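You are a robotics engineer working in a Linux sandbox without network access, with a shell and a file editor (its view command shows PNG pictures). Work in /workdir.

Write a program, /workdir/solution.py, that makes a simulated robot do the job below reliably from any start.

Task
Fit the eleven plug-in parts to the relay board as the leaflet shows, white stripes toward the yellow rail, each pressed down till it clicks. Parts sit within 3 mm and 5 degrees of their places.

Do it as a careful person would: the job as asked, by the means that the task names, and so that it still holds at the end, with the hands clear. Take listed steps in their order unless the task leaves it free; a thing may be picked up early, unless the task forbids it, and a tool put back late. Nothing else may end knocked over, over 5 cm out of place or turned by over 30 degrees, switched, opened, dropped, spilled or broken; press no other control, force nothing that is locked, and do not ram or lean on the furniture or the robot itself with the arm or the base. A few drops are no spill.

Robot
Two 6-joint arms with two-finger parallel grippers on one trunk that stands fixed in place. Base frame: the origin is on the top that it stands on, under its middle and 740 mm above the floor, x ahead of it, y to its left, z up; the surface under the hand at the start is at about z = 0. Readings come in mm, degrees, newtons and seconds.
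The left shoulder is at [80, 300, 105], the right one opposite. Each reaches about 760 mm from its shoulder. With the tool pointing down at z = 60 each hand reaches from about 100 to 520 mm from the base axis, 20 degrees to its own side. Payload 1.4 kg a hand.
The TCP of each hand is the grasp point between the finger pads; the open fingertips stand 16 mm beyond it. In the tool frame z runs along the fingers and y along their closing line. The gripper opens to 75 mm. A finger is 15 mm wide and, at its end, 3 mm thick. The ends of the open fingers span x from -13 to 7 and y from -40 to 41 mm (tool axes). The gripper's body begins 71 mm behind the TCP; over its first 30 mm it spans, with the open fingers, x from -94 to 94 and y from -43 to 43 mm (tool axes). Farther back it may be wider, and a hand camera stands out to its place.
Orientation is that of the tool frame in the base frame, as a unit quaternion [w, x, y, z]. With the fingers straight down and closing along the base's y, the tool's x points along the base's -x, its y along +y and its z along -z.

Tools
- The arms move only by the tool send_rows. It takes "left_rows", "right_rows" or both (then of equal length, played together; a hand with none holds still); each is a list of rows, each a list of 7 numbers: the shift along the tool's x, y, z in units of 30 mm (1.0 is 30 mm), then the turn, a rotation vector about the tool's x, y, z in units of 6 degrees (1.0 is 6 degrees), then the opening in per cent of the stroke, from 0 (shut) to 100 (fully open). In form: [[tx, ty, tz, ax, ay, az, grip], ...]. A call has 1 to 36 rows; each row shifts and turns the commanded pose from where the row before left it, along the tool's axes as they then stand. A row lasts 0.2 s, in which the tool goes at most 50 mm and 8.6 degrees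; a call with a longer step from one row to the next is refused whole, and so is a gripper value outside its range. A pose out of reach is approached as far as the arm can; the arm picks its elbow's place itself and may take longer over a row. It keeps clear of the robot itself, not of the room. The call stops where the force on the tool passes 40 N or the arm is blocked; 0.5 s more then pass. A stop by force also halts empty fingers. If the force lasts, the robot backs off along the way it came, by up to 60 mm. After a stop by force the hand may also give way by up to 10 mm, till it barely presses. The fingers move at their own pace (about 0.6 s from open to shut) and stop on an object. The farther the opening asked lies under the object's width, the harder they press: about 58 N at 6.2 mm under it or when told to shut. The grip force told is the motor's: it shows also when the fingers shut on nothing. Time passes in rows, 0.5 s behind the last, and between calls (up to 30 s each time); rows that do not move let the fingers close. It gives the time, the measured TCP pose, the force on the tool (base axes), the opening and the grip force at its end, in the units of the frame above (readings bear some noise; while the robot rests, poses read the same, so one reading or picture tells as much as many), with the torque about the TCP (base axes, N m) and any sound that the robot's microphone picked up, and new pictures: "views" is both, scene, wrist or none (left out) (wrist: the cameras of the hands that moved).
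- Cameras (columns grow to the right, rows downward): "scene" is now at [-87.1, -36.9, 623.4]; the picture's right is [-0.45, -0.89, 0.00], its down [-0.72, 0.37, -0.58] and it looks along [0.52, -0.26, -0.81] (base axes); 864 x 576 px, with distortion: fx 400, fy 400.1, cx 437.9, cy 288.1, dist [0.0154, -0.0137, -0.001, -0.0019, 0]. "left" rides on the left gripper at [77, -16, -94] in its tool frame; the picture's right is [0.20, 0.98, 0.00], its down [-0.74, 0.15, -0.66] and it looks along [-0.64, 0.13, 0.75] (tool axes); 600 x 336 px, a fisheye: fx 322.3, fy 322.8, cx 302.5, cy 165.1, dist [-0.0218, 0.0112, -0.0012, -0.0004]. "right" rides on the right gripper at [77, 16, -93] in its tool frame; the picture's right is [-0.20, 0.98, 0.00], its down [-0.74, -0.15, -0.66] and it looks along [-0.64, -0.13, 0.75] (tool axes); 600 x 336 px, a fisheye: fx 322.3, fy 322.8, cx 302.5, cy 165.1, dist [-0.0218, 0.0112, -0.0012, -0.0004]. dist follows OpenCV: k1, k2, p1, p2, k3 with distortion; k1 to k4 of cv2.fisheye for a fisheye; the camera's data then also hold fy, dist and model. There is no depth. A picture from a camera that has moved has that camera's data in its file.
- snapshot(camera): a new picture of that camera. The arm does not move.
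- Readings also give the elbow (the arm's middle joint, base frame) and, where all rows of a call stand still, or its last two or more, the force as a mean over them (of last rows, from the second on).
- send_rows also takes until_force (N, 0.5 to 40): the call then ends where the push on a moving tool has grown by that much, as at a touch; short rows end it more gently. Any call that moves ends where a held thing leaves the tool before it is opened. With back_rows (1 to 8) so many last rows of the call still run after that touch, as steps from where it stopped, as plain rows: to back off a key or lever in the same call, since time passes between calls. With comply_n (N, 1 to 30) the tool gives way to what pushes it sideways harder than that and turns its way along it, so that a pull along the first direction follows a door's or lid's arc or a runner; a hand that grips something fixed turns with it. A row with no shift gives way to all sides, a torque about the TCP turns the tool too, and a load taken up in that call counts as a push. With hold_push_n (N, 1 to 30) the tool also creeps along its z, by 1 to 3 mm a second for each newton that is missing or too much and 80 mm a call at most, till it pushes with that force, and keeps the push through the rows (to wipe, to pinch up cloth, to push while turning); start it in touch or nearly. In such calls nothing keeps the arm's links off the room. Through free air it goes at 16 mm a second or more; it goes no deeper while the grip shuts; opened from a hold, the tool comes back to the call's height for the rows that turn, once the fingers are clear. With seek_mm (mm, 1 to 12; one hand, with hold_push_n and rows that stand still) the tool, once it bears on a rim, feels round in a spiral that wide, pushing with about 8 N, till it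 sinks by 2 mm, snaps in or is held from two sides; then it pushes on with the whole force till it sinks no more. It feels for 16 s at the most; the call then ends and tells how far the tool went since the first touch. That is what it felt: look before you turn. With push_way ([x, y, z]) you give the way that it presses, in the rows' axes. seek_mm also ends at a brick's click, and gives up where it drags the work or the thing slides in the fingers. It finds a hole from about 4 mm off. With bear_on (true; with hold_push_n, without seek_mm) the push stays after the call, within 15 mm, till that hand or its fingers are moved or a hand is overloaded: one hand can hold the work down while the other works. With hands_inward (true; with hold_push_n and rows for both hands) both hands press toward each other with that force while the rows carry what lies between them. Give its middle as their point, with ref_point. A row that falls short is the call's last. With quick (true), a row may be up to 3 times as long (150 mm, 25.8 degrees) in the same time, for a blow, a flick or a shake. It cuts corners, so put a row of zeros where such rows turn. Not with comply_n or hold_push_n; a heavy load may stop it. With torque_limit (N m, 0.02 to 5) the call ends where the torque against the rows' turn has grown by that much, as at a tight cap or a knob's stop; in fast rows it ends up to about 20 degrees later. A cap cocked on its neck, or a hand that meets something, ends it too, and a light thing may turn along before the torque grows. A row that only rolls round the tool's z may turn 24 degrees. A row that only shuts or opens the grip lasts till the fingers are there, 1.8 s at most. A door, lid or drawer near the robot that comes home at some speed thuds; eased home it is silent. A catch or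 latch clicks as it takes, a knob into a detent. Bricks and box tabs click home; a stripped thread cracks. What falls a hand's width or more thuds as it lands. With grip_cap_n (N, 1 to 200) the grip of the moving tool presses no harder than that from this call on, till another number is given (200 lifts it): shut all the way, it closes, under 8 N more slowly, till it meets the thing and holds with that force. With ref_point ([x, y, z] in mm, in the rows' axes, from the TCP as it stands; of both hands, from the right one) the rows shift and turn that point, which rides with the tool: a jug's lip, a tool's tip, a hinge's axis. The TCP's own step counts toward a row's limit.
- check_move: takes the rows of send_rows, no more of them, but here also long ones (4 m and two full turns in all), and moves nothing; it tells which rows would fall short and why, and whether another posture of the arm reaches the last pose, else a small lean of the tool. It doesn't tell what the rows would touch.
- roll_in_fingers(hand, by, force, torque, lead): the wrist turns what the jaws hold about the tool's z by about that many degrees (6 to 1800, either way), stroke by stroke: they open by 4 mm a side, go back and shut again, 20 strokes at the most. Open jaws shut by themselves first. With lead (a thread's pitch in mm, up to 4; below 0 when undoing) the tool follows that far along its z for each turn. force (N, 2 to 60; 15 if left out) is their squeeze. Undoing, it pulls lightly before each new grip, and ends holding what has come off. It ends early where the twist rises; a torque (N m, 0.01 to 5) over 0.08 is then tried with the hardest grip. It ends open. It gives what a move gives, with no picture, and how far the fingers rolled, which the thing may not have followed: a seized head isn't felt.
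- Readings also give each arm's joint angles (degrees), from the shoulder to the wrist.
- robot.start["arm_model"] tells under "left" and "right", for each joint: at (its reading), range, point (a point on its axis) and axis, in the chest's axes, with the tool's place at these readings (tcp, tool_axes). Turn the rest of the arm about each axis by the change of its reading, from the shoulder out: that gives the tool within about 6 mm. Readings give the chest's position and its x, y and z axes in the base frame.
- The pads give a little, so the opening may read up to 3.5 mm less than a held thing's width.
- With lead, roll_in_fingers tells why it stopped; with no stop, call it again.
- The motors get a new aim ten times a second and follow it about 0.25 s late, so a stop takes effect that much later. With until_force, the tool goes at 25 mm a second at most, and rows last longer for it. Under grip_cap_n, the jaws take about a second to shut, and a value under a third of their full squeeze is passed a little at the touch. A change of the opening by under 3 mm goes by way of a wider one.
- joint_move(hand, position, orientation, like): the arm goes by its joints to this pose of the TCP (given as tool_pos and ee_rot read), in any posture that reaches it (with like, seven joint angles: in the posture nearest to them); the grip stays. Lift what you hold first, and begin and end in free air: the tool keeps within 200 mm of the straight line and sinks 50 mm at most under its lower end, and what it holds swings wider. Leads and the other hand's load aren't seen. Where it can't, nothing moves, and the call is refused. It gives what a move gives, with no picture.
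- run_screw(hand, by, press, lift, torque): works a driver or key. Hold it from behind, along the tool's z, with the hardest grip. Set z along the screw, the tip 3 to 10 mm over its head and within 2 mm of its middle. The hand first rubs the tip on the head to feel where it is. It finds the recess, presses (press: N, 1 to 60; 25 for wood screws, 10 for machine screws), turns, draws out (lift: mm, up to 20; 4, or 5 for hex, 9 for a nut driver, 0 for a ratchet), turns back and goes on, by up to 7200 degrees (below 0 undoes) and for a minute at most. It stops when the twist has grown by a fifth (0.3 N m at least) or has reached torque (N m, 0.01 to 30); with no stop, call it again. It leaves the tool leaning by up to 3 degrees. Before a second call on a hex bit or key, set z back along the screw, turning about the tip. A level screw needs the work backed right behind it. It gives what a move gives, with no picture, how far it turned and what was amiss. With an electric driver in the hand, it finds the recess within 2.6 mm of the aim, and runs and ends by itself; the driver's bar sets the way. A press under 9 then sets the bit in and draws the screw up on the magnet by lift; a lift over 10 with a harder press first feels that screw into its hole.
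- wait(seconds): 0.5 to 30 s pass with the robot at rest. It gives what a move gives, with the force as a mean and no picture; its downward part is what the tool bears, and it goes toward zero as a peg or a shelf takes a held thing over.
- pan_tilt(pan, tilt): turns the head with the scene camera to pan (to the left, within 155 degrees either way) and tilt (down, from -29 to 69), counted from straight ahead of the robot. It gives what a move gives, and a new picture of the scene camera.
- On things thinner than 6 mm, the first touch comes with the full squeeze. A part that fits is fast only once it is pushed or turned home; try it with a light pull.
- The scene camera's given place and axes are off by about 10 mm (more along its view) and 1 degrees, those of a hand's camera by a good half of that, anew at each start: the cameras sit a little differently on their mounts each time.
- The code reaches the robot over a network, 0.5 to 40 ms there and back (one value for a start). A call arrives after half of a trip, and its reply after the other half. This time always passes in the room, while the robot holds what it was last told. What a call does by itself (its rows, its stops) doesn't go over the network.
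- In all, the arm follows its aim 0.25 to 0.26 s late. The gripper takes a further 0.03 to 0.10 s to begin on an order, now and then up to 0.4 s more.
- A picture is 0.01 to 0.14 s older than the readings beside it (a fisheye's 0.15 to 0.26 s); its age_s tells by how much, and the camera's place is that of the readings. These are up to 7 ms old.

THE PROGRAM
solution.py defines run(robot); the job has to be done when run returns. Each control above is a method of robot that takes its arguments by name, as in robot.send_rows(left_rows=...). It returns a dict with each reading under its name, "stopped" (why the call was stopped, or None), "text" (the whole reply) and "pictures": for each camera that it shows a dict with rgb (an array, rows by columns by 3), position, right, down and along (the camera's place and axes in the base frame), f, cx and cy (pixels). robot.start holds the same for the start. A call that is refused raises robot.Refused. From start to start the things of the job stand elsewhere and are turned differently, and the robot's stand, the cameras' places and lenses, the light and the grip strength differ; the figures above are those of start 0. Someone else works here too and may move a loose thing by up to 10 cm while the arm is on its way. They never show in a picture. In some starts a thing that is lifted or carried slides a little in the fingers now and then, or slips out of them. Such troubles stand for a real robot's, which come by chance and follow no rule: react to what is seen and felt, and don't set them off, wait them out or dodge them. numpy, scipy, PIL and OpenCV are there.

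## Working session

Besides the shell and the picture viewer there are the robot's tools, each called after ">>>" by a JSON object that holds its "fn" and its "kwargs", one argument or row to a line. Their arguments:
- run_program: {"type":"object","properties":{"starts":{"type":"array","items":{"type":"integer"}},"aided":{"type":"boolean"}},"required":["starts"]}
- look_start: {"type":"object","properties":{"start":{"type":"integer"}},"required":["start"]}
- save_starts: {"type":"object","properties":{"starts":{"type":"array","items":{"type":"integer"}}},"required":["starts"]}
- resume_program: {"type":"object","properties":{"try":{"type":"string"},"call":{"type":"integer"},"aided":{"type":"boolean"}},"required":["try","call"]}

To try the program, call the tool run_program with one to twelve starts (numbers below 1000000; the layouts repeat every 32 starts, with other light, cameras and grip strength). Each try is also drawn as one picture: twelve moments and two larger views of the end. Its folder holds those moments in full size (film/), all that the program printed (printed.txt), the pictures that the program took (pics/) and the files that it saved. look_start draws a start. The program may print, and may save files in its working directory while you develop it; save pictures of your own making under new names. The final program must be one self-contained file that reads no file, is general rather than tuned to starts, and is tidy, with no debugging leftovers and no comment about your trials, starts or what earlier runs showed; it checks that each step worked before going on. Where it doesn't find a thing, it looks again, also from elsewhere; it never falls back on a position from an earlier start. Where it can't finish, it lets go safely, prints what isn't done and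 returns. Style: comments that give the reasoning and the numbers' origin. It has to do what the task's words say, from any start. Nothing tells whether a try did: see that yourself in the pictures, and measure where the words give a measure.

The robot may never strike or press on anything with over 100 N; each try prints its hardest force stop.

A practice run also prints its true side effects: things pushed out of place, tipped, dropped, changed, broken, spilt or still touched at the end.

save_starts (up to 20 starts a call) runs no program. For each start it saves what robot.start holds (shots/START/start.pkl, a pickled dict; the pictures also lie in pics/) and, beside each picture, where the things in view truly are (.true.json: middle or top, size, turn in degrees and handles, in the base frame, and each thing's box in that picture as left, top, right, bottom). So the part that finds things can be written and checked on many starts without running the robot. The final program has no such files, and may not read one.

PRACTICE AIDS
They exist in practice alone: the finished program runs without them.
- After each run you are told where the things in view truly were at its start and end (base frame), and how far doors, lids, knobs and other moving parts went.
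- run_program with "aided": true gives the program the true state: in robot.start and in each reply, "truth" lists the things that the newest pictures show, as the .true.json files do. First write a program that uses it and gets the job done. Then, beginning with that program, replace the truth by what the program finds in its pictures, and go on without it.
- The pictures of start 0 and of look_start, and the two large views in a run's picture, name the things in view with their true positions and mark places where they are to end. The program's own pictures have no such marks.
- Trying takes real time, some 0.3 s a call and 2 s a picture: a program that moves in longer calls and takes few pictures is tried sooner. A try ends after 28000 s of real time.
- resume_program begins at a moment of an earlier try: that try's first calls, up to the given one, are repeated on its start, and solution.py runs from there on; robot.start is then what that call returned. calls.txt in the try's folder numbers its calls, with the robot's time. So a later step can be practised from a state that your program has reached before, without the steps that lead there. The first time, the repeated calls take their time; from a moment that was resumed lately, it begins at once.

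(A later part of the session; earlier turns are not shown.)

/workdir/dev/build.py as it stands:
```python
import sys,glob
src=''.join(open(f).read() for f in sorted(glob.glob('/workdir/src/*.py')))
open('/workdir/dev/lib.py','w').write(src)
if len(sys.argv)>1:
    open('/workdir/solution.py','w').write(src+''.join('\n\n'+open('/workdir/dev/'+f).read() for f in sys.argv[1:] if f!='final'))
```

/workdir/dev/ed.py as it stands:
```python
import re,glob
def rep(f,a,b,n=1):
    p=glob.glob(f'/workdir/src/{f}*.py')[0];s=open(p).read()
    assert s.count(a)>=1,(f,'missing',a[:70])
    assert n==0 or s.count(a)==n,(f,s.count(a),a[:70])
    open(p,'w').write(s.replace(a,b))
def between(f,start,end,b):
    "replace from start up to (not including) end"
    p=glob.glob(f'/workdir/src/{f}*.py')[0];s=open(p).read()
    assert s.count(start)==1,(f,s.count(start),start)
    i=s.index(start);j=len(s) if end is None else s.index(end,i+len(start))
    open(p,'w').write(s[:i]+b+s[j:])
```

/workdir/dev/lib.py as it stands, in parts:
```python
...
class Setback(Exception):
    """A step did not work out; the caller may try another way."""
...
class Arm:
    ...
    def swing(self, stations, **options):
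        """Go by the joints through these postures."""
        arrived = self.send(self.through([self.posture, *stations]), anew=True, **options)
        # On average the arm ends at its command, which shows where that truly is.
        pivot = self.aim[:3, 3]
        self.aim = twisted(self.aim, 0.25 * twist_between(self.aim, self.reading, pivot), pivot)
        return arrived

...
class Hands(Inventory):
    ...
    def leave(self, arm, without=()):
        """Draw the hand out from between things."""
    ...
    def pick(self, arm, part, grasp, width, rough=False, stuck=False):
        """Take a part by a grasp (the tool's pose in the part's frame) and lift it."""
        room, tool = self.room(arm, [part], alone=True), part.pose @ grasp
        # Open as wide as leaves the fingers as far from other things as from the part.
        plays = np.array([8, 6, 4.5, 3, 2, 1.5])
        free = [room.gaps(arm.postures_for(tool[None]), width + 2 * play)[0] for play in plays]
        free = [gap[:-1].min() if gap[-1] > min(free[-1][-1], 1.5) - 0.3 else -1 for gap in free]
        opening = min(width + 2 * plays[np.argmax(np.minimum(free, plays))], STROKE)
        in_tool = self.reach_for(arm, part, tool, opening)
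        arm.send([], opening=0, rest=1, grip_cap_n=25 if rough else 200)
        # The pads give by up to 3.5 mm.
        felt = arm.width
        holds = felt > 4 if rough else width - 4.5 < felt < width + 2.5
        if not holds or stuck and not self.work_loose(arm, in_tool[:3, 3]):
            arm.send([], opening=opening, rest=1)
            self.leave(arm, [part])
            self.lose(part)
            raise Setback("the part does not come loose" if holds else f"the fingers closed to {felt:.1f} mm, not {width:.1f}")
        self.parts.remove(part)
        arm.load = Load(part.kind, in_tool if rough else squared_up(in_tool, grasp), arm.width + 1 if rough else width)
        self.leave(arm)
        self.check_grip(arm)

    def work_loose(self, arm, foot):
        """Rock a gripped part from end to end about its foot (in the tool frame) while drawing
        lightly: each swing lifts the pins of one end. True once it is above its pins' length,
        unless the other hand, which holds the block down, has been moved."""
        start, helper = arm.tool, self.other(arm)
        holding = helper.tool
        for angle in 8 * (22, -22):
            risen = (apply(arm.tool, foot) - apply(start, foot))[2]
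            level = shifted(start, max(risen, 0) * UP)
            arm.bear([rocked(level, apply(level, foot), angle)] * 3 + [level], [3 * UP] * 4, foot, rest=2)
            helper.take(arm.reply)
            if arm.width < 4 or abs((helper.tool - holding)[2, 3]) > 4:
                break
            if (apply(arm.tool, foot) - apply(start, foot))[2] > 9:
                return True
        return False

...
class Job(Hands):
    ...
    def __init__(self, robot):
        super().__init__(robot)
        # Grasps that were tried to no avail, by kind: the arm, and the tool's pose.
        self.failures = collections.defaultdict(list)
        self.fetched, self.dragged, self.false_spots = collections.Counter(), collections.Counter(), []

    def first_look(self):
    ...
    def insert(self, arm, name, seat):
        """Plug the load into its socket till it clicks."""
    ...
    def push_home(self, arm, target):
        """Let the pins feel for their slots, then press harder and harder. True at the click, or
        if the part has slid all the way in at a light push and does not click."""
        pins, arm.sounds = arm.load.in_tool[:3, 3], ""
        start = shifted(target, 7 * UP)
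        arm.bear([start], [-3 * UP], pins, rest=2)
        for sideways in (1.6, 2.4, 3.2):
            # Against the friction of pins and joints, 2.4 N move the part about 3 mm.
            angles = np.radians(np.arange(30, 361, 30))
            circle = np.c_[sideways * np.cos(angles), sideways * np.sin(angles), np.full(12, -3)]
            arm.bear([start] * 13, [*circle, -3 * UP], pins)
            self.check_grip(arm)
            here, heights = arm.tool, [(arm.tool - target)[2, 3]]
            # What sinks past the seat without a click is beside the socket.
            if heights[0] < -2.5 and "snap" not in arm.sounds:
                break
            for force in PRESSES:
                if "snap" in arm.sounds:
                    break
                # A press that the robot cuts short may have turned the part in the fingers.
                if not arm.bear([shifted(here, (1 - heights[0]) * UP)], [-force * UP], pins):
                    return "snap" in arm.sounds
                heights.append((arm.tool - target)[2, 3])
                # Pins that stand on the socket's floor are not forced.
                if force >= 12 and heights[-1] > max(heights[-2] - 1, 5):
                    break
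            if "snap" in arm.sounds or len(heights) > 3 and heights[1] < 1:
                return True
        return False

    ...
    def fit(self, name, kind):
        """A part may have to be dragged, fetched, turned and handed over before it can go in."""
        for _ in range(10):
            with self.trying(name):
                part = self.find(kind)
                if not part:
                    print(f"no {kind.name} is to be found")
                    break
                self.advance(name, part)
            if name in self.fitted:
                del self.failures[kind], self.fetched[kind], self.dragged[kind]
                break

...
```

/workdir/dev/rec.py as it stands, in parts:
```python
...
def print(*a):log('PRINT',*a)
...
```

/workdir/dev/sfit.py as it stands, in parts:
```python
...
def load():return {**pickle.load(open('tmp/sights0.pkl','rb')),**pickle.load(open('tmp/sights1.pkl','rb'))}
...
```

```bash
cd /workdir; export OMP_NUM_THREADS=1 OPENBLAS_NUM_THREADS=1; cat > tmp/e1.py <<'E'
import sys;sys.path.insert(0,'/workdir/dev')
from ed import *
rep('78','''        for angle in 8 * (22, -22):
''','''        # The wrist's springs and the pads take up the first 17 degrees or so of a swing.
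        for angle in np.arange(25, 41) * np.resize([1, -1], 16):
''')
rep('82','''                    return "snap" in arm.sounds
''','''                    return clicked()
''')
rep('82','''            if "snap" in arm.sounds or len(heights) > 3 and heights[1] < 1:''','''            if clicked() or len(heights) > 3 and heights[1] < 1:''')
rep('82','''        pins, arm.sounds = arm.load.in_tool[:3, 3], ""
''','''        def clicked():
            return "snap" in arm.sounds and (arm.tool - target)[2, 3] < 8

        pins, arm.sounds = arm.load.in_tool[:3, 3], ""
''')
rep('82','''            self.leave(arm)
            raise Setback(f"the {load.kind.name} does not go into {name}")''','''            self.jammed[name] += 1
            self.leave(arm)
            raise Setback(f"the {load.kind.name} does not go into {name}")''')
rep('82','''        self.fetched, self.dragged, self.false_spots = collections.Counter(), collections.Counter(), []
''','''        self.fetched, self.dragged, self.jammed = (collections.Counter() for _ in range(3))
        self.false_spots = []
''')
rep('82','''        """A part may have to be dragged, fetched, turned and handed over before it can go in."""
        for _ in range(10):
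''','''        """A part may have to be dragged, fetched, turned and handed over before it can go in. One
        that has jammed in four different holds is not pressed any more."""
        for _ in range(10):
            if self.jammed[name] >= 4:
                break
''')
E
python3 tmp/e1.py; python3 dev/build.py rec.py
cat > dev/lint.py <<'E'
import ast,re,collections
src=open('/workdir/dev/lib.py').read();t=ast.parse(src)
words=collections.Counter(re.findall(r'\w+',src))
for n in ast.walk(t):
    if isinstance(n,(ast.FunctionDef,ast.ClassDef)) and words[n.name]==1:print('unused def',n.name)
    if isinstance(n,ast.Attribute) and isinstance(n.ctx,ast.Store) and not any(isinstance(m,ast.Attribute) and m.attr==n.attr and isinstance(m.ctx,ast.Load) for m in ast.walk(t)):print('unused attr',n.attr,n.lineno)
    if isinstance(n,(ast.Import,ast.ImportFrom)):
        for a in n.names:
            if words[a.asname or a.name]==1:print('unused import',a.name)
    if isinstance(n,ast.FunctionDef):
        loads={m.id for m in ast.walk(n) if isinstance(m,ast.Name) and isinstance(m.ctx,ast.Load)}
        for m in ast.walk(n):
            if isinstance(m,ast.Name) and isinstance(m.ctx,ast.Store) and m.id not in loads and m.id!='_':print('unused local',n.name,m.id)
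        for a in n.args.args:
            if a.arg not in loads and a.arg!='self':print('unused arg',n.name,a.arg)
for n in t.body:
    if isinstance(n,ast.Assign):
        for m in ast.walk(n):
            if isinstance(m,ast.Name) and isinstance(m.ctx,ast.Store) and words[m.id]==1:print('unused const',m.id)
L=src.split('\n')
for i,l in enumerate(L):
    if len(l)>120:print('long',i+1,len(l),l.strip()[:150])
    if l!=l.rstrip():print('trailing',i+1)
print(len(L),'lines')
E
python3 dev/lint.py
```

```text
unused def wrapped
unused attr edge_ends 172
unused attr edge_share 172
long 1238 121 stations += [end + [swing, -lift, 0, 0, 0, 0] for swing, lift in ((0, 5), (0, 12), (0, 25), (-9, 6), (9, 6))]
long 1313 123 pale = np.maximum(likeness(grey * (lifted / grey) ** 2.2 - 12, colour) * (colour != "black"), pink * (colour == "red"))
long 1434 124 hidden = (depth < self.distance - 15) | ((body >= 0) & (body < len(picture.fingers)) & (depth < self.distance + 15))
long 1541 122 tried = (turns @ np.repeat(rotations, tries, 0), (middles[:, None] + shift * changes[..., :3]).reshape(-1, 3))
long 1763 127 blocks = [post(*neck[:2, 3], 56, 60), post(*neck[:2, 3], 32, 130), rod(*apply(neck, [(0, 0, 96), (-178, 0, 600)]), 26),
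long 2002 123 part.kind.colour == spot.colour and np.linalg.norm(part.middle - spot.middle) < (16 if picture.fisheye else 35)
long 2285 125 FINE_ATTITUDES = np.array([attitude(pitch, tilt, 0) for pitch in np.arange(-45, 83, 2.5) for tilt in np.arange(-45, 46, 7.5)]
long 2363 122 return points, np.minimum(inset, 6) - np.clip(beyond + 5, 0, 9) - 0.15 * np.linalg.norm(met - part.middle[:2], axis=1)
long 2539 124 if guess.filled + 1.5 * guess.fit.share < (0.65 if guess.telling < 200 else 1.2 if guess.fit.share < 0.3 else 1.05):
long 2600 127 raise Setback("the part does not come loose" if holds else f"the fingers closed to {felt:.1f} mm, not {width:.1f}")
long 2687 121 kept, moved = (Guess(kind, frame, False, [crop], bodies, in_axes(tool, stiffness([s, 0.5, s], [1, 2 * s, spin])))
long 2879 127 looked_at = np.array([distance < 60 or distance < 130 and bool(picture and self.unhidden(picture, other + 12 * UP))
long 2895 125 costs += (hand is arm) * 4 * np.exp(-turned / 1.5) * (np.linalg.norm(tools[:, :3, 3] - tool[:3, 3], axis=1) < 50)
3212 lines
```

```bash
cd /workdir; cat src/30_picture.py src/44_survey.py
```

```text
# --------------------------------------------------------------------------- pictures

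# Brightness, red against green and yellow against blue, weighted to like noise.
OPPONENT = np.array([[1 / 3, 1 / 3, 1 / 3], [0.9, -0.9, 0], [0.375, 0.375, -0.75]], np.float32)


def log_chroma(rgb):
    logs = np.log(np.asarray(rgb, np.float32) + 4)
    return np.stack([logs[..., 0] - logs[..., 1], logs[..., 2] - logs[..., 1]], -1)


class Picture:
    """A picture with its lens and its camera's pose; `fingers` are the bodies that hide it."""

    def __init__(self, data, arm=None):
        self.raw = data["rgb"]
        self.size = np.array(self.raw.shape[1::-1])
        self.fisheye = data["model"] == "fisheye"
        self.focal = np.array([data["f"], data["fy"]])
        self.centre = np.array([data["cx"], data["cy"]])
        self.distortion = np.array(data["dist"], float)
        axes = np.array([data["right"], data["down"], data["along"]]).T
        self.pose = self.told = pose(Rotation.from_matrix(axes).as_matrix(), data["position"])
        self.camera, self.fingers = "scene", []
        if arm:
            self.camera, self.read, self.causes = arm.hand, arm.read, arm.causes(arm.read)
            self.finger_shape = finger_shape(round(arm.width, 1))

    @property
    def eye(self):
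        return self.pose[:3, 3]

    def project(self, points):
        local = (np.asarray(points, float) - self.eye) @ self.pose[:3, :3]
        k = self.distortion
        if self.fisheye:
            radius = np.hypot(local[..., 0], local[..., 1]) + 1e-9
            angle = np.arctan2(radius, local[..., 2])
            a2 = angle * angle
            bent = angle * (1 + a2 * (k[0] + a2 * (k[1] + a2 * (k[2] + a2 * k[3]))))
            return local[..., :2] * (bent / radius)[..., None] * self.focal + self.centre
        x, y = np.moveaxis(local[..., :2] / np.maximum(local[..., 2:], 1e-3), -1, 0)
        r2 = np.minimum(x * x + y * y, 3)
        gain = 1 + r2 * (k[0] + r2 * (k[1] + r2 * k[4]))
        flat = np.stack([x * gain + 2 * k[2] * x * y + k[3] * (r2 + 2 * x * x),
                         y * gain + 2 * k[3] * x * y + k[2] * (r2 + 2 * y * y)], -1)
        return flat * self.focal + self.centre

    def rays(self, pixels):
        pixels = np.asarray(pixels, float)
        matrix = np.array([[self.focal[0], 0, self.centre[0]],
                           [0, self.focal[1], self.centre[1]], [0, 0, 1]])
        undistort = cv2.fisheye.undistortPoints if self.fisheye else cv2.undistortPoints
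        flat = undistort(np.ascontiguousarray(pixels.reshape(-1, 1, 2)), matrix, self.distortion)
        local = unit(np.c_[flat[:, 0], np.ones(len(flat))])
        return (local @ self.pose[:3, :3].T).reshape(*pixels.shape[:-1], 3)

    def on_level(self, pixels, z):
        rays = self.rays(pixels)
        return self.eye + rays * ((z - self.eye[2]) / np.minimum(rays[..., 2:], -1e-3))

    def shows(self, pixels, margin=0):
        return ((pixels >= margin) & (pixels <= self.size - 1 - margin)).all(-1)

    @staticmethod
    def sample(image, pixels, method=cv2.INTER_LINEAR):
        """Values of an image at an (n, m, 2) array of pixels."""
        return cv2.remap(image, pixels.astype(np.float32), None, method,
                         borderMode=cv2.BORDER_REPLICATE)

    def bench_tint(self, points):
        """The commonest chroma at these points, most of which are on bare bench."""
        pixels = self.project(points[:, None])
        colours = self.sample(self.raw, pixels)[self.shows(pixels)]
        chroma = log_chroma(colours[colours.mean(1) > 65])
        # Colour casts move the bench by up to 0.2; the pink blocks and the board lie farther.
        chroma = chroma[np.abs(chroma - log_chroma(BENCH_COLOUR)).max(1) < 0.25]
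        if len(chroma) < 30:
            return None
        tint = np.median(chroma, 0)
        for radius in (0.1, 0.05, 0.03):
            distance = np.linalg.norm(chroma - tint, axis=1)
            tint = np.median(chroma[distance <= max(radius, distance.min())], 0)
        return tint

    def balance(self, tint):
        """Scale the colours so that the bench gets BENCH_COLOUR. A camera keeps its tint, but
        sets its exposure anew for each picture."""
        few = self.raw[::4, ::4].reshape(-1, 3)
        bench = few[(np.linalg.norm(log_chroma(few) - tint, axis=1) < 0.05) & (few[:, 1] > 50)]
        level = np.percentile(bench[:, 1], 60) if len(bench) > 150 else 150.0
        seen = (level + 4) * np.exp([tint[0], 0, tint[1]]) - 4
        self.rgb = self.raw * (BENCH_COLOUR / seen).astype(np.float32)
        self.features = cv2.GaussianBlur(self.rgb @ OPPONENT.T, (0, 0), 0.6)


# ------------------------------------------------------------- fitting shapes to edges

def glare_on(picture, bodies, material):
    """The colour of the first body's top, if a lamp that is mirrored in it has washed it out."""
    shape, frame = bodies[0]
    points = apply(frame, 0.4 * shape.middle + 0.6 * shape.edge_points[::4])
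    _, body, met, normal = cast(bodies, picture.eye, unit(points - picture.eye))
    points = points[(body == 0) & (met == MATERIAL[material]) & (normal[:, 2] > 0.8)]
    if len(points) < 6:
        return None
    seen = np.median(picture.sample(picture.rgb, picture.project(points[None]))[0], 0)
    washed = seen.min() / seen.max() > min(MATERIALS[material]) / max(MATERIALS[material]) + 0.15
    # The processor's top is mostly heat sink and stripe, which are pale in any light.
    return seen if washed and material != "purple" and likeness(seen, "bench") < 0.5 else None


class Edges:
    """The edges of a body that a picture should show, with the step in colour across each."""

    def __init__(self, picture, shape, frame, others=(), outline_only=False, glossy=None):
        self.picture = picture
        bodies = [(shape, frame), *others, *picture.fingers]
        eye, pixel = picture.eye, 1 / picture.focal[0]
        points, ways = apply(frame, shape.edge_points), shape.edge_ways @ frame[:3, :3].T
        depth, rays = np.linalg.norm(points - eye, axis=1), unit(points - eye)
        across = np.cross(rays, ways)
        keep = np.flatnonzero(picture.shows(picture.project(points), 4)
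                              & (np.linalg.norm(across, axis=1) > 0.25)
                              & (rays @ picture.pose[:3, 2] > 0.3))
        keep = keep[cast(bodies, eye, rays[keep])[0] > depth[keep] - 0.5]
        across = unit(across)

        def beside(offsets):
            fan = np.vstack([rays[keep] + across[keep] * (pixel * d) for d in offsets])
            return [a.reshape(len(offsets), len(keep), *a.shape[1:]) for a in cast(bodies, eye, fan)]

        # A true edge has different surfaces on its two sides, the nearer one being the body's.
        reach, body, material, normal = beside((-0.1, 0.1))
        own = np.where(reach[0] < reach[1], body[0], body[1]) == 0
        differs = material[0] != material[1]
        if not outline_only:
            differs |= ((normal[0] * normal[1]).sum(1) < 0.8) | (np.abs(reach[0] - reach[1]) > 3)
        keep = keep[own & differs & (np.abs(reach.min(0) - depth[keep]) < 0.5)]
        # It can be measured if both sides stay even for 2.5 pixels and no finger is near.
        _, body, material, normal = beside((-2.5, -1, 1, 2.5, -4, 4))
        colour = shaded(material, normal)
        glare = glare_on(picture, bodies, glossy) if glossy else None
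        if glare is not None:
            colour[(body == 0) & (material == MATERIAL[glossy]) & (normal[..., 2] > 0.8)] = glare
        colour = colour @ OPPONENT.T
        step = (colour[2] + colour[3] - colour[1] - colour[0]) / 2
        size = np.linalg.norm(step, axis=1)
        uneven = (np.linalg.norm(colour[0] - colour[1], axis=1)
                  + np.linalg.norm(colour[2] - colour[3], axis=1))
        good = (uneven < 0.5 * size + 1) & (size > 6) & ~(body > len(others)).any(0)
        self.index, self.step = keep[good], step[good]
        self.crease = (material[1] == material[2])[good]
        self.local = shape.edge_points[self.index]
        points = points[self.index]
        pixels = picture.project(points)
        along = unit(picture.project(points + 0.2 * ways[self.index]) - pixels)
        self.normals = np.c_[-along[:, 1], along[:, 0]]
        outward = picture.project(points + 0.2 * across[self.index]) - pixels
        self.normals *= np.sign((outward * self.normals).sum(1))[:, None]

    def match(self, frame, reach):
        """Find each edge within `reach` pixels of where the pose puts it, and weigh the find."""
        pixels = self.picture.project(apply(frame, self.local))
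        self.found, self.weight = pixels, np.zeros(len(pixels))
        if not len(pixels):
            return
        offsets = np.arange(-reach - 1.5, reach + 1.51, 0.5)
        line = pixels[:, None] + offsets[:, None] * self.normals[:, None]
        along = (self.normals[:, ::-1] * [1, -1])[:, None]
        profile = sum(Picture.sample(self.picture.features, line + d * along, cv2.INTER_CUBIC)
                      for d in (-1.2, 0, 1.2)) / 3
        slope, offsets = profile[:, 4:] - profile[:, :-4], offsets[2:-2]
        size = np.linalg.norm(self.step, axis=1)
        rise = np.einsum("ijk,ik->ij", slope, unit(self.step))
        # Which of two faces of one material is the brighter depends on the lamps.
        rise = np.where(self.crease[:, None], np.maximum(rise, -0.5 * rise), rise)
        score = rise * np.clip(rise / (np.linalg.norm(slope, axis=2) + 1e-6), 0, 1) ** 2
        inner = score[:, 1:-1]
        peaks = np.where((inner >= score[:, :-2]) & (inner > score[:, 2:]), inner, 0)
        merit = np.minimum(peaks / (0.45 * size[:, None]), 1) + 1e-4 * peaks
        best = (merit * np.exp(-0.7 * (offsets[1:-1] / reach) ** 2)).argmax(1)
        rows = np.arange(len(best))
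        before, top, after = (rise[rows, best + k] for k in range(3))
        vertex = np.clip(0.5 * (before - after) / np.minimum(before - 2 * top + after, -1e-6), -1, 1)
        self.found = pixels + (offsets[best + 1] + 0.5 * vertex)[:, None] * self.normals
        strength = peaks[rows, best]
        self.weight = np.clip((strength - 2) / 14, 0, 1) * np.clip(strength / (0.25 * size), 0, 1)

    def misses(self, frame):
        """How far the edges found lie from those of the pose, in pixels."""
        return ((self.found - self.picture.project(apply(frame, self.local))) * self.normals).sum(1)

    def slopes(self, frame, pivot):
        """Pixels that each edge moves for each part of a twist about the pivot."""
        points = apply(frame, self.local)
        moved = self.picture.project(points + 0.01 * np.eye(3)[:, None])
        gradient = ((moved - self.picture.project(points)) * self.normals).sum(2).T / 0.01
        return np.c_[gradient, np.cross(points - pivot, gradient)]


class Fit:
    """The pose of a shape that agrees best with the edges in the pictures and with a prior."""

    # Neighbouring edge points share their errors, so each counts as if good to one pixel only.
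    PIXEL_ERROR = 1.0

    def __init__(self, pictures, shape, start, prior, reaches, others=(), pivot=None,
                 expected=None, **options):
        expected = start if expected is None else expected
        self.pivot = apply(expected, shape.middle) if pivot is None else pivot
        self.pose, made_at = start, None
        for reach in reaches:
            moved = np.inf if made_at is None else np.abs(
                apply(self.pose, shape.corners) - apply(made_at, shape.corners)).max()
            if moved > 1.5:
                made_at = self.pose
                self.edges = [Edges(p, shape, self.pose, others, **options) for p in pictures]
            for edges in self.edges:
                edges.match(self.pose, reach)
            weight = np.concatenate([edges.weight for edges in self.edges])
            miss = np.concatenate([edges.misses(self.pose) for edges in self.edges])
            slopes = np.vstack([edges.slopes(self.pose, self.pivot) for edges in self.edges])
            pull = prior @ twist_between(self.pose, expected, self.pivot)
            twist = np.zeros(6)
            for scale in (0.6, 0.4, 0.25, 0.2, 0.2):
                trust = weight / (1 + ((miss - slopes @ twist) / (scale * reach + 0.5)) ** 2) ** 2
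                weighted = slopes.T * (trust / self.PIXEL_ERROR ** 2)
                self.information = weighted @ slopes
                twist = np.linalg.solve(self.information + prior, weighted @ miss + pull)
            self.pose = twisted(self.pose, twist, self.pivot)
        self.pull = weighted @ (miss - slopes @ twist)
        close = weight * np.exp(-0.5 * ((miss - slopes @ twist) / 0.8) ** 2)
        due = np.concatenate([np.where(edges.crease, 0.3, 1) for edges in self.edges])
        self.matched = (close * due).sum()
        self.share = self.matched / max(due.sum(), 1)


# ------------------------------------------------------------------------ calibration

class Thing:
    """Something whose pose is known to within `doubt` mm. `resting` things stand flat, at their
    present height."""

    def __init__(self, kind, shape, frame, resting=True, doubt=0.0):
        self.kind, self.shape, self.resting, self.doubt = kind, shape, resting, doubt
        self.pose = self.first_pose = frame

    @property
    def middle(self):
        return apply(self.pose, self.shape.middle)

    @property
    def body(self):
        return self.shape, self.pose

    def block(self):
        """Its place is in doubt, but not its height."""
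        sideways = self.doubt * np.sqrt(1 - np.minimum(self.pose[2, :3] ** 2, 1))
        return Block(self.pose, self.shape.low - sideways, self.shape.high + sideways)

    def prior(self, shift, angle, height, tilt):
        """Stiffness of the pose; `height` and `tilt` count for a resting thing only."""
        if self.resting:
            return stiffness([shift, shift, height], [tilt, tilt, angle])
        return stiffness(shift, angle)


def lever(arm_length):
    """Turns a twist about one point into the twist about a point this far from it."""
    matrix = np.eye(6)
    matrix[:3, 3:] = np.cross(np.eye(3), arm_length).T
    return matrix


class Survey:
    """Finds the joints' errors, the cameras' true mounts and the things' poses that together
    explain all pictures best (least squares). It gets better with every thing looked at."""

    # What is left unexplained in a camera's pose, in mm and degrees.
    UNEXPLAINED = np.linalg.inv(stiffness(0.4, 0.1))
    # All poses are reckoned from where the board was first seen, on a level bench. Against
    # that the whole robot may be off by centimetres and lean by a degree; its three columns
    # agree among themselves far better.
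    STANDS = np.linalg.inv(np.kron(np.ones((3, 3)), np.linalg.inv(stiffness([25, 25, 5], [0.8, 1.2, 3])))
                           + np.kron(np.eye(3), np.linalg.inv(stiffness(1, [0.15, 0.15, 0.01]))))

    def __init__(self, arms):
        self.arms, self.sightings, self.weighed = arms, [], 0
        # For each camera: the twist of its mount, in its own axes.
        self.mounts = {name: np.zeros(6) for name in ("left", "right", "scene")}
        # And the twist of what carries it (an arm or the neck) against the level bench.
        self.stands = {name: np.zeros(6) for name in self.mounts}

    def mount(self, camera):
        drawn = drawn_mount(camera) if camera in self.arms else np.eye(4)
        return drawn @ pose(turn(self.mounts[camera][3:]), self.mounts[camera][:3])

    def place(self, picture):
        """Give a picture the pose that the calibration now tells for it."""
        if picture.camera not in self.arms:
            picture.pose = twisted(picture.told, self.stands["scene"], np.zeros(3)) @ self.mount("scene")
            return
        arm = self.arms[picture.camera]
        picture.tool, picture.joints, picture.axes = arm.chain(picture.read + (arm.errors * picture.causes).sum(0))
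        picture.pose = picture.tool @ self.mount(picture.camera)
        picture.fingers = [(picture.finger_shape, picture.tool)]

    def add(self, picture, fit, thing=None):
        """Note a fit in one picture, in the camera's axes. Without a thing it is of the fingers."""
        axes = np.kron(np.eye(2), picture.pose[:3, :3])
        information, pull = axes.T @ fit.information @ axes, axes.T @ fit.pull
        pivot = apply(inverse(picture.pose), fit.pivot)
        spread = lever(pivot) @ self.UNEXPLAINED @ lever(pivot).T
        softening = np.linalg.inv(np.eye(6) + information @ spread)
        view = copy.copy(picture)
        view.raw = view.rgb = view.features = None
        self.sightings.append((view, thing, inverse(picture.pose) @ fit.pose, pivot,
                               softening @ information, softening @ pull))

    def solve(self, pictures, wary=False):
        """Improve all unknowns, and place these pictures anew. Unless `wary`, the newest
        sightings are believed however far they are from what was thought."""
        self.weighed = len(self.sightings) if wary else self.weighed
        things = list(dict.fromkeys(thing for _, thing, *_ in self.sightings if thing))
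        mount_at = {name: 6 * i for i, name in enumerate(self.mounts)}
        stand_at = {name: 18 + 6 * i for i, name in enumerate(self.stands)}
        arm_at = {name: 36 + 18 * i for i, name in enumerate(self.arms)}
        thing_at = {thing: 72 + 6 * i for i, thing in enumerate(things)}
        # The task gives the cameras' errors: 10 mm and 1 degree, about half that on a hand.
        priors = block_diag(
            *[stiffness([4, 4, 7], 0.5)] * 2, stiffness([10, 10, 20], 1), self.STANDS,
            *[np.diag(ERROR_SPREADS.ravel() ** -2)] * 2,
            *[stiffness(0.1, 0.05) if thing.shape is BOARD else thing.prior(100, 30, 0.25, 0.6) for thing in things])
        for _ in range(2 if wary else 3):
            now = np.concatenate(
                [*self.mounts.values(), *self.stands.values()]
                + [(arm.errors - USUAL_ERRORS).ravel() for arm in self.arms.values()]
                + [twist_between(t.first_pose, t.pose, t.middle) for t in things])
            matrix, vector = priors.copy(), -priors @ now
            self.strains = []
            for picture, thing, relative, pivot, information, pull in self.sightings:
                self.place(picture)
                columns = [mount_at[picture.camera] + np.arange(6)]
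                slopes = [-lever(pivot)]
                if thing:
                    to_camera = np.kron(np.eye(2), picture.pose[:3, :3].T)
                    point = apply(picture.pose, pivot)
                    columns += [thing_at[thing] + np.arange(6), stand_at[picture.camera] + np.arange(6)]
                    slopes += [to_camera @ lever(point - thing.middle), -to_camera @ lever(point)]
                    if picture.camera in self.arms:
                        swings = np.c_[np.cross(picture.axes, point - picture.joints), picture.axes]
                        columns.append(arm_at[picture.camera] + np.arange(18))
                        slopes += [-to_camera @ np.radians(swings.T) * cause for cause in picture.causes]
                predicted = inverse(picture.pose) @ (thing.pose if thing else picture.tool)
                miss = twist_between(predicted, relative, pivot)
                columns, slopes = np.concatenate(columns), np.hstack(slopes)
                # A fit that has gone wrong disagrees with all the others, and is weighed down.
                self.strains.append(miss @ information @ miss)
                trust = 1 / (1 + self.strains[-1] / 40) if len(self.strains) <= self.weighed else 1
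                matrix[np.ix_(columns, columns)] += trust * slopes.T @ information @ slopes
                vector[columns] += trust * slopes.T @ (information @ miss + pull)
            step = np.linalg.solve(matrix, vector)
            for name, at in mount_at.items():
                self.mounts[name] = self.mounts[name] + step[at:at + 6]
            for name, at in stand_at.items():
                self.stands[name] = self.stands[name] + step[at:at + 6]
            for name, at in arm_at.items():
                self.arms[name].stand = twisted(np.eye(4), self.stands[name], np.zeros(3))
                self.arms[name].errors = self.arms[name].errors + step[at:at + 18].reshape(3, 6)
            for thing, at in thing_at.items():
                thing.pose = twisted(thing.pose, step[at:at + 6], thing.middle)
        self.weighed = len(self.sightings)
        for picture in pictures:
            self.place(picture)
```

```bash
cd /workdir; cat src/50_find.py src/52_locate.py
```

```text
# ------------------------------------------------------------------ finding the fixtures

def ramp(value, low, high):
    return np.clip((value - low) / (high - low), 0, 1)


def band(value, low, high, soft):
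    return ramp(np.minimum(value - low, high - value), -soft, soft)


# Ranges of log(red / green) and of log(blue / green), and the least green value.
TINTS = {"pcb": ((-3, -0.42), (-3, -0.2), 0), "rail": ((-0.03, 0.38), (-3, -0.55), 0),
         "pink": ((0.17, 0.5), (-0.08, 0.12), 35), "beige": ((0.02, 0.35), (-0.4, -0.09), 40),
         "bench": ((-0.22, -0.07), (-0.02, 0.14), 42), "paper": ((-0.04, 0.12), (-0.2, 0.0), 100),
         "sign": ((-3, -0.6), (0.25, 3), 0), "white": ((-0.12, 0.16), (-0.25, 0.03), 120),
         "orange": ((0.3, 0.65), (-3, -0.35), 0), "yellow": ((0.0, 0.3), (-3, -0.55), 30),
         "red": ((0.6, 3), (-0.35, 0.1), 0), "purple": ((0.08, 0.7), (0.26, 3), 0),
         "blue": ((-0.7, -0.28), (0.16, 0.5), 25), "green": ((-3, -0.36), (-0.65, -0.19), 0),
         "black": ((-0.1, 0.16), (-0.16, 0.1), -20)}


def likeness(rgb, material):
    """From 0 to 1: how much each pixel looks like the material, in light or shade."""
    red, green, blue = np.moveaxis(np.log(np.maximum(rgb, 0) + 12), -1, 0)
    reds, blues, darkest = TINTS[material]
    bright = ramp(-rgb[..., 1], -85, -62) if material == "black" else ramp(rgb[..., 1] - darkest, -15, 15)
    return band(red - green, *reds, 0.03) * band(blue - green, *blues, 0.03) * bright


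def loose_likeness(rgb, colour, on_block=0.0):
    """Where a lamp is mirrored in a part, its colour is washed out to half or less. Red then
    looks like the kitting blocks' pink, which tells nothing where a block is behind it."""
    lifted = np.maximum(rgb, 0) + 12
    grey, pink = lifted.mean(-1, keepdims=True), likeness(rgb, "pink")
    pale = np.maximum(likeness(grey * (lifted / grey) ** 2.2 - 12, colour) * (colour != "black"), pink * (colour == "red"))
    return np.maximum(likeness(rgb, colour), 0.6 * pale * (1 - likeness(rgb, "bench")) * (1 - on_block * pink))


def lay_template(picture, patches, low, high, yaws, cell):
    """Score a flat pattern at every place between the corners `low` and `high` and at every
    yaw. A patch is (material, z, weight, rectangles). Gives the scores, xs and ys."""
    half = int(max(np.hypot(max(map(abs, xs)), max(map(abs, ys)))
                   for *_, rectangles in patches for xs, ys in rectangles) / cell) + 1
    xs, ys = (np.arange(a - half * cell, b + half * cell + 1e-6, cell) for a, b in zip(low, high))
    grid = np.stack(np.meshgrid(xs, ys, indexing="ij"), -1)
    maps = []
    for material, z, _, _ in patches:
        points = np.dstack([grid, np.full(grid.shape[:2], z)])
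        pixels = picture.project(points)
        seen = picture.shows(pixels)
        if picture.fingers:
            rays = unit(points - picture.eye).reshape(-1, 3)
            seen &= cast(picture.fingers, picture.eye, rays)[1].reshape(seen.shape) < 0
        likely = likeness(Picture.sample(picture.rgb, pixels), material)
        maps.append(np.where(seen, likely - 0.3, 0).astype(np.float32))
    local = np.stack(np.meshgrid(*[np.arange(-half, half + 1) * cell] * 2, indexing="ij"), -1)
    scores = []
    for yaw in yaws:
        x, y = np.moveaxis(local @ about_z(yaw)[:2, :2], -1, 0)
        score = 0
        for (_, _, weight, rectangles), seen in zip(patches, maps):
            mask = sum(ramp(np.minimum(x - xa, xb - x), -cell / 2, cell / 2)
                       * ramp(np.minimum(y - ya, yb - y), -cell / 2, cell / 2)
                       for (xa, xb), (ya, yb) in rectangles).astype(np.float32)
            score = score + weight * cv2.matchTemplate(seen, mask / mask.sum(), cv2.TM_CCORR)
        scores.append(score)
    return np.array(scores), xs[half:-half], ys[half:-half]


def best_laid(scores, xs, ys, yaws):
    turned, i, j = np.unravel_index(scores.argmax(), scores.shape)
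    return pose(about_z(yaws[turned]), (xs[i], ys[j], 0)), scores.max()


def border(wide, deep, width):
    """Four rectangles that frame one of the given half sizes."""
    return [((-wide, wide), (deep, deep + width)), ((-wide, wide), (-deep - width, -deep)),
            ((wide, wide + width), (-deep, deep)), ((-wide - width, -wide), (-deep, deep))]


def socket_patches(material):
    return [(span(x, wide), span(y, deep))
            for x, y, wide, deep, _, made_of in SOCKETS.values() if made_of == material]


BOARD_PATTERN = [("pcb", PCB_TOP, 1.5, [((-125, 125), (-78, 78))]),
                 ("pcb", PCB_TOP, -1.0, border(128, 82, 14)),
                 ("rail", PCB_TOP, 0.6, [((-125, 125), (-88, -78))]),
                 ("black", PCB_TOP + 8, 0.5, socket_patches("black")),
                 ("beige", PCB_TOP + 8, 0.4, socket_patches("beige"))]
# The leaflet's card leans back by 0.47 mm for each mm of height.
LEAFLET_PATTERN = [("paper", 8, 1.0, [((-210, 210), (-98, -88))]),
                   ("bench", 0, 0.6, [((-210, 210), (-122, -102))]),
                   ("paper", 0, -1.0, [((-210, 210), (-122, -102))]),
                   ("paper", 30, 0.4, [((-210, -190), (-95, -70)), ((190, 210), (-95, -70))]),
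                   ("paper", 30, -0.4, [((-235, -215), (-100, -80)), ((215, 235), (-100, -80))])]
# What is neither pink nor bench, such as an arm in front of the block, counts for nothing.
BLOCK_PATTERN = [("pink", 12, 1.0, [((-85, 85), (-70, 70))]), ("bench", 12, -1.0, [((-85, 85), (-70, 70))]),
                 ("pink", 12, -0.6, border(88, 73, 10)), ("bench", 12, 0.6, border(88, 73, 10))]


def find_pattern(picture, pattern, middle, reach, yaws):
    """Where the pattern fits best within `reach` of a point: coarsely first, then finely."""
    frame, _ = best_laid(*lay_template(picture, pattern, middle[:2] - reach, middle[:2] + reach, yaws, 8), yaws)
    near, yaws = frame[:2, 3], heading_of(frame[:, 0]) + np.arange(-4, 4.1, 1)
    return best_laid(*lay_template(picture, pattern, near - 12, near + 12, yaws, 3), yaws)


def wall_distance(picture, board):
    """How far behind the board's middle the blue strip at the foot of the wall stands, or None."""
    rows, columns = np.nonzero(likeness(picture.rgb[::2, ::2], "sign") > 0.9)
    depths = apply(inverse(board), picture.on_level(2.0 * np.c_[columns, rows], 0))[:, 1] if len(rows) else rows
    counts, limits = np.histogram(depths, np.arange(150, 800, 5))
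    # A blue relay gives a few dozen such pixels, the strip hundreds, over 100 mm of depth.
    strip = np.flatnonzero((np.convolve(counts > 3, np.ones(12), "valid") == 12))
    return limits[strip[0]] if len(strip) else None


def fit_fingers(picture):
    """Shift the fingers' outline till it is dark inside and bright outside, then fit its edges."""
    shape, frame = picture.fingers.pop()
    edges = Edges(picture, shape, frame, outline_only=True)
    dark = cv2.GaussianBlur(ramp(-picture.rgb.max(2), -105, -80), (0, 0), 3)
    inward = 5 * edges.normals[::2] * -np.sign(edges.step[::2, :1])
    steps = np.arange(-15, 15.1, 2.5)
    shifts = np.array(list(itertools.product(steps, steps, 2 * steps))) @ picture.pose[:3, :3].T
    pixels = picture.project(apply(frame, edges.local[::2]) + shifts[:, None])
    contrast = picture.sample(dark, pixels + inward) - picture.sample(dark, pixels - inward)
    start = shifted(frame, shifts[(contrast * picture.shows(pixels)).sum(1).argmax()])
    fit = Fit([picture], shape, start, stiffness(8, 0.7), (10, 7, 5, 3, 2, 2), pivot=picture.eye,
              outline_only=True)
    picture.fingers.append((shape, frame))
    return fit

# ------------------------------------------------------------------- a part's full pose

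class Crop:
    """The piece of a picture round a point, as a camera aimed at that point would show it. It
    scores poses of a part by how well each pixel that the part would cover suits its material."""

    HALF, PITCH = 80, 0.6      # pixels, and mm a pixel at the point's distance

    def __init__(self, picture, point, colour, bodies=()):
        self.picture, self.eye = picture, picture.eye
        self.distance = np.linalg.norm(point - self.eye)
        self.axes, self.focal = axes_along(unit(point - self.eye)), self.distance / self.PITCH
        steps = np.arange(-self.HALF, self.HALF + 1.0)
        self.rays = unit(np.stack(np.meshgrid(steps, steps, self.focal), -1)[:, :, 0]) @ self.axes.T
        pixels = picture.project(self.eye + self.rays)
        rgb = picture.sample(picture.rgb, pixels)
        # Nothing can be told where a known body is in front, or behind in the part's own colour.
        few = self.rays[::2, ::2]
        bodies = [*picture.fingers, *bodies]
        depth, body, material, _ = (a.reshape(*few.shape[:2], -1) for a in cast(bodies, self.eye, few.reshape(-1, 3)))
        alike = np.isin(material, [MATERIAL[name] for name in LOOKS_LIKE.get(colour, (colour,))])
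        hidden = (depth < self.distance - 15) | ((body >= 0) & (body < len(picture.fingers)) & (depth < self.distance + 15))

        def widened(mask, by=5):
            return cv2.dilate(cv2.resize(mask.astype(np.float32), rgb.shape[:2]), np.ones((by, by)))

        on_block = widened(material == MATERIAL["pink"], 25)
        own, bench, pink = loose_likeness(rgb, colour, on_block), likeness(rgb, "bench"), likeness(rgb, "pink")
        white = likeness(rgb, "white") * (1 - own)
        # White that is wider than any stripe (5 mm) is a lamp mirrored in the part, unless paper or
        # steel is behind it, or it may be the processor's heat sink.
        glare = cv2.morphologyEx(white, cv2.MORPH_OPEN, np.ones((13, 13))) * (colour != "purple")
        glare *= 1 - widened(np.isin(material, [MATERIAL["paper"], MATERIAL["steel"]]), 9)
        alike, shown = widened(alike), picture.shows(pixels, 1)
        doubtful = np.maximum(widened(hidden) * (1 - own * (1 - alike)), 0)
        self.own = own * (1 - alike) * shown
        ground = np.maximum(bench, 0.7 * pink * on_block) * (1 - own)
        other = np.clip(1 - own - ground - white, 0, 1)
        maps = np.zeros((len(MATERIAL), *own.shape), np.float32)
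        maps[MATERIAL[colour]] = self.own + 0.15 * own * alike - ground - 0.9 * white + 1.5 * glare - 0.4 * other
        maps[MATERIAL["white"]] = 2.5 * white - 1.9 * glare - 1.5 * own - ground - 0.2 * other
        maps[MATERIAL["metal"]] = 0.8 * (white + other) - 0.5 * own - 0.6 * ground
        maps[MATERIAL["pins"]] = 0.5 * (white + other) + 0.4 * own - 0.2 * ground
        maps[MATERIAL["hole"]] = 2.5 * ramp(-rgb[..., 1], -60, -40) * (1 - 0.6 * own) - 0.3 * own - ground - white
        maps *= shown * (1 - doubtful)
        maps[:, [0, -1]] = maps[:, :, [0, -1]] = -0.5
        self.maps, self.white = maps, (white - glare) * (1 - doubtful) * shown
        self.telling = shown * (1 - doubtful) * (1 - 0.85 * alike)

    def seeds(self):
        """Rays to the thickest patches of the part's colour, the most central first."""
        thick = cv2.GaussianBlur(self.own, (0, 0), 8 / self.PITCH)
        rows, columns = np.nonzero((thick == cv2.dilate(thick, np.ones((21, 21)))) & (thick > 0.12))
        order = np.argsort(np.hypot(rows - self.HALF, columns - self.HALF))
        return self.rays[rows[order], columns[order]]

    def scores(self, kind, rotations, middles, count):
        """Scores of many poses, from `count` points of the nearest aspect; mm2 that suit."""
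        points, materials, areas = kind.aspects
        offsets = middles - self.eye
        aspect = (np.einsum("nji,nj->ni", rotations, offsets) @ SIGHT_LINES.T).argmax(1)
        to_camera = (np.swapaxes(rotations, 1, 2) @ self.axes).astype(np.float32)
        local = points[aspect, :count] @ to_camera + (offsets @ self.axes).astype(np.float32)[:, None]
        pixels = (local[..., :2] * (self.focal / local[..., 2:]) + (self.HALF + 0.5)).astype(np.int32)
        np.clip(pixels, 0, 2 * self.HALF, out=pixels)
        values = self.maps[materials[aspect, :count], pixels[..., 1], pixels[..., 0]]
        return values.mean(1) * areas[aspect] * self.distance ** 2 / (offsets ** 2).sum(1)

    def likeliest(self, kind, frame, shifts, axis, angles, pivot):
        """The best of the poses that a frame takes by these shifts and turns about an axis."""
        turned = np.array([twisted(frame, np.r_[0, 0, 0, np.radians(angle) * axis], pivot) for angle in angles])
        rotations = np.repeat(turned[:, :3, :3], len(shifts), 0)
        middles = ((turned @ [*kind.shape.middle, 1])[:, None, :3] + shifts).reshape(-1, 3)
        best = self.scores(kind, rotations, middles, 400).argmax()
        return pose(rotations[best], middles[best] - rotations[best] @ kind.shape.middle)

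    def score(self, kind, frame):
        """The exact score of one pose, the best that it could be, and the stripe's area seen."""
        _, body, material, _ = cast([(kind.shape, frame)], self.eye, self.rays.reshape(-1, 3))
        covered = np.flatnonzero(body == 0)
        values = self.maps.reshape(len(MATERIAL), -1)[material[covered], covered]
        on_stripe = covered[material[covered] == MATERIAL["white"]]
        sums = values.sum(), self.telling.ravel()[covered].sum(), self.white.ravel()[on_stripe].sum()
        return np.array(sums) * self.PITCH ** 2


# What else in the models has a part's colour.
LOOKS_LIKE = {"black": ("black", "finger", "hole"), "green": ("green", "pcb", "header"),
              "yellow": ("yellow", "rail")}


def first_guesses(kind, crop, ray, ground):
    """All attitudes in steps of 15 degrees, each resting where the ray meets the part's middle.
    The ray may miss that by 6 mm, so the flat ones, which are likeliest, are also tried beside it."""
    spins = np.array([about_z(angle) for angle in range(0, 360, 15)])
    aimed = np.array([axes_along(line).T for line in SIGHT_LINES[::2]])
    askew = (axes_along(ray) @ spins[:, None] @ aimed).reshape(-1, 3, 3)
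    flat = (spins[:, None] @ kind.lying).reshape(-1, 3, 3)
    beside = unit(crop.distance * ray + grid_in((-6, -6, 0), (6, 6, 0), 3) @ axes_along(ray).T)
    rotations = np.vstack([askew, np.repeat(flat, len(beside), 0)])
    rays = np.vstack([np.tile(ray, (len(askew), 1)), np.tile(beside, (len(flat), 1))])
    heights = -(rotations[:, 2] @ (kind.shape.hull - kind.shape.middle).T).min(1)
    level = ground(crop.eye + ray * (12 - crop.eye[2]) / min(ray[2], -0.1))
    reach = (heights + level - crop.eye[2]) / np.minimum(rays[:, 2], -0.1)
    return rotations, crop.eye + rays * reach[:, None]


def twins(crop, rotations, middles):
    """A box looks much the same in its 24 attitudes: these of each pose, and shifted a little."""
    attitudes = (rotations[:, None] @ BOX_TURNS).reshape(-1, 3, 3)
    shifts = grid_in((-6, -6, 0), (6, 6, 0), 3) @ crop.axes.T
    return np.repeat(attitudes, len(shifts), 0), (np.repeat(middles, 24, 0)[:, None] + shifts).reshape(-1, 3)


def climb(rate, rotations, middles, stages, rng):
    """Keep the best poses and let each try random small changes. A stage is (poses kept, tries
    of each, points scored, spread in mm, spread in degrees)."""
    for keep, tries, count, shift, angle in stages:
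        best = np.argsort(-rate(rotations, middles, count))
        if keep < 100:
            best = distinct(rotations, middles, best, keep)
        rotations, middles = rotations[best[:keep]], middles[best[:keep]]
        for _ in range(3):
            changes = rng.normal(size=(len(middles), tries, 6)) * rng.uniform(0.2, 1.3, (len(middles), tries, 1))
            changes[:, 0] = 0
            changes[:, 1::3, 3:] = 0
            changes[:, 2::3, 3:5] = 0
            turns = Rotation.from_rotvec(np.radians(angle) * changes[..., 3:].reshape(-1, 3)).as_matrix()
            tried = (turns @ np.repeat(rotations, tries, 0), (middles[:, None] + shift * changes[..., :3]).reshape(-1, 3))
            best = rate(*tried, count).reshape(-1, tries).argmax(1) + tries * np.arange(len(middles))
            rotations, middles = tried[0][best], tried[1][best]
    rates = rate(rotations, middles, 400)
    best = distinct(rotations, middles, np.argsort(-rates), len(rates))
    return rotations[best], middles[best], rates[best]


def distinct(rotations, middles, order, most):
    """The first poses in this order that differ from all before them by 20 degrees or 6 mm."""
    kept = []
    while len(order) and len(kept) < most:
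        kept.append(order[0])
        cosines = ((rotations[order] * rotations[kept[-1]]).sum((1, 2)) - 1) / 2
        order = order[(cosines < 0.94) | (np.linalg.norm(middles[order] - middles[kept[-1]], axis=1) > 6)]
    return np.array(kept)


def laid_flat(kind, frame, ground):
    """The nearest pose in which the part lies flat, if the given one is close to it."""
    up = frame[2, :3]
    lying = max(kind.lying, key=lambda rotation: rotation[2] @ up)
    axes = turn_between(frame[:3, :3] @ lying[2], UP) @ frame[:3, :3]
    middle = apply(frame, kind.shape.middle)
    flat = pose(axes, middle - axes @ kind.shape.middle)
    corners = apply(flat, kind.shape.hull)
    feet = corners[corners[:, 2] < corners[:, 2].min() + 1]
    drop = ground(feet).min() - corners[:, 2].min()
    return shifted(flat, drop * UP) if lying[2] @ up > np.cos(np.radians(12)) and abs(drop) < 8 else None


class Guess:
    """A pose of a part that has been fitted to the edges in some crops, and its merit."""

    def __init__(self, kind, frame, resting, crops, bodies, prior=None):
        self.kind, self.resting, self.start = kind, resting, frame
        if prior is None:
            prior = stiffness([4, 4, 1], [0.7, 0.7, 8]) if resting else stiffness(4, 6)
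        self.fit = Fit([crop.picture for crop in crops], kind.shape, frame, prior, (5, 4, 3, 2, 2), bodies,
                       glossy=kind.colour)
        self.pose, self.middle = self.fit.pose, apply(self.fit.pose, kind.shape.middle)
        area, most, self.stripe = sum(crop.score(kind, self.pose) for crop in crops)
        self.filled, self.telling = min(area / max(most, 100), 1), most / len(crops)
        self.merit = (area + most * 0.3 * self.fit.share) / len(crops) * (1.02 if resting else 1)


def locate(kinds, pictures, point, bodies, ground):
    """Guesses, best first, at the part that the pictures show near a point. `ground` gives the
    height of what it may rest on; `bodies` are the known things around it."""
    crops = [Crop(picture, point, kinds[0].colour, bodies) for picture in pictures]
    lead = max(crops, key=lambda crop: crop.own.sum())
    rng, found = np.random.default_rng(0), []
    for kind in kinds:
        def rate(rotations, middles, count, kind=kind):
            corners = (kind.shape.hull - kind.shape.middle) @ np.swapaxes(rotations, 1, 2) + middles[:, None]
            hovering = np.abs((corners[..., 2] - ground(corners)).min(1))
            suits = sum(crop.scores(kind, rotations, middles, count) for crop in crops) / len(crops)
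            return suits - 6 * np.clip(hovering - 1.5, 0, 15)

        for ray in lead.seeds()[:1]:
            fine = [(14, 18, 400, 1.0, 3), (10, 18, 400, 0.5, 2)]
            first = climb(rate, *first_guesses(kind, lead, ray, ground),
                          [(500, 5, 64, 2.5, 5), (60, 10, 160, 1.5, 5), fine[0]], rng)
            starts = map(np.concatenate, zip(first, twins(lead, first[0][:2], first[1][:2])))
            found += [(merit, kind, pose(rotation, middle - rotation @ kind.shape.middle))
                      for rotation, middle, merit in zip(*climb(rate, *starts, [(40, 10, 160, 1.5, 4), *fine], rng))]
    found.sort(key=lambda entry: -entry[0])
    guesses = []
    for merit, kind, frame in found[:6]:
        if merit > max(0.85 * found[0][0], 30):
            flat = laid_flat(kind, frame, ground)
            guesses.append(Guess(kind, frame, False, crops, bodies))
            if flat is not None:
                guesses.append(Guess(kind, flat, True, crops, bodies))
    return sorted(guesses, key=lambda guess: -guess.merit)
```

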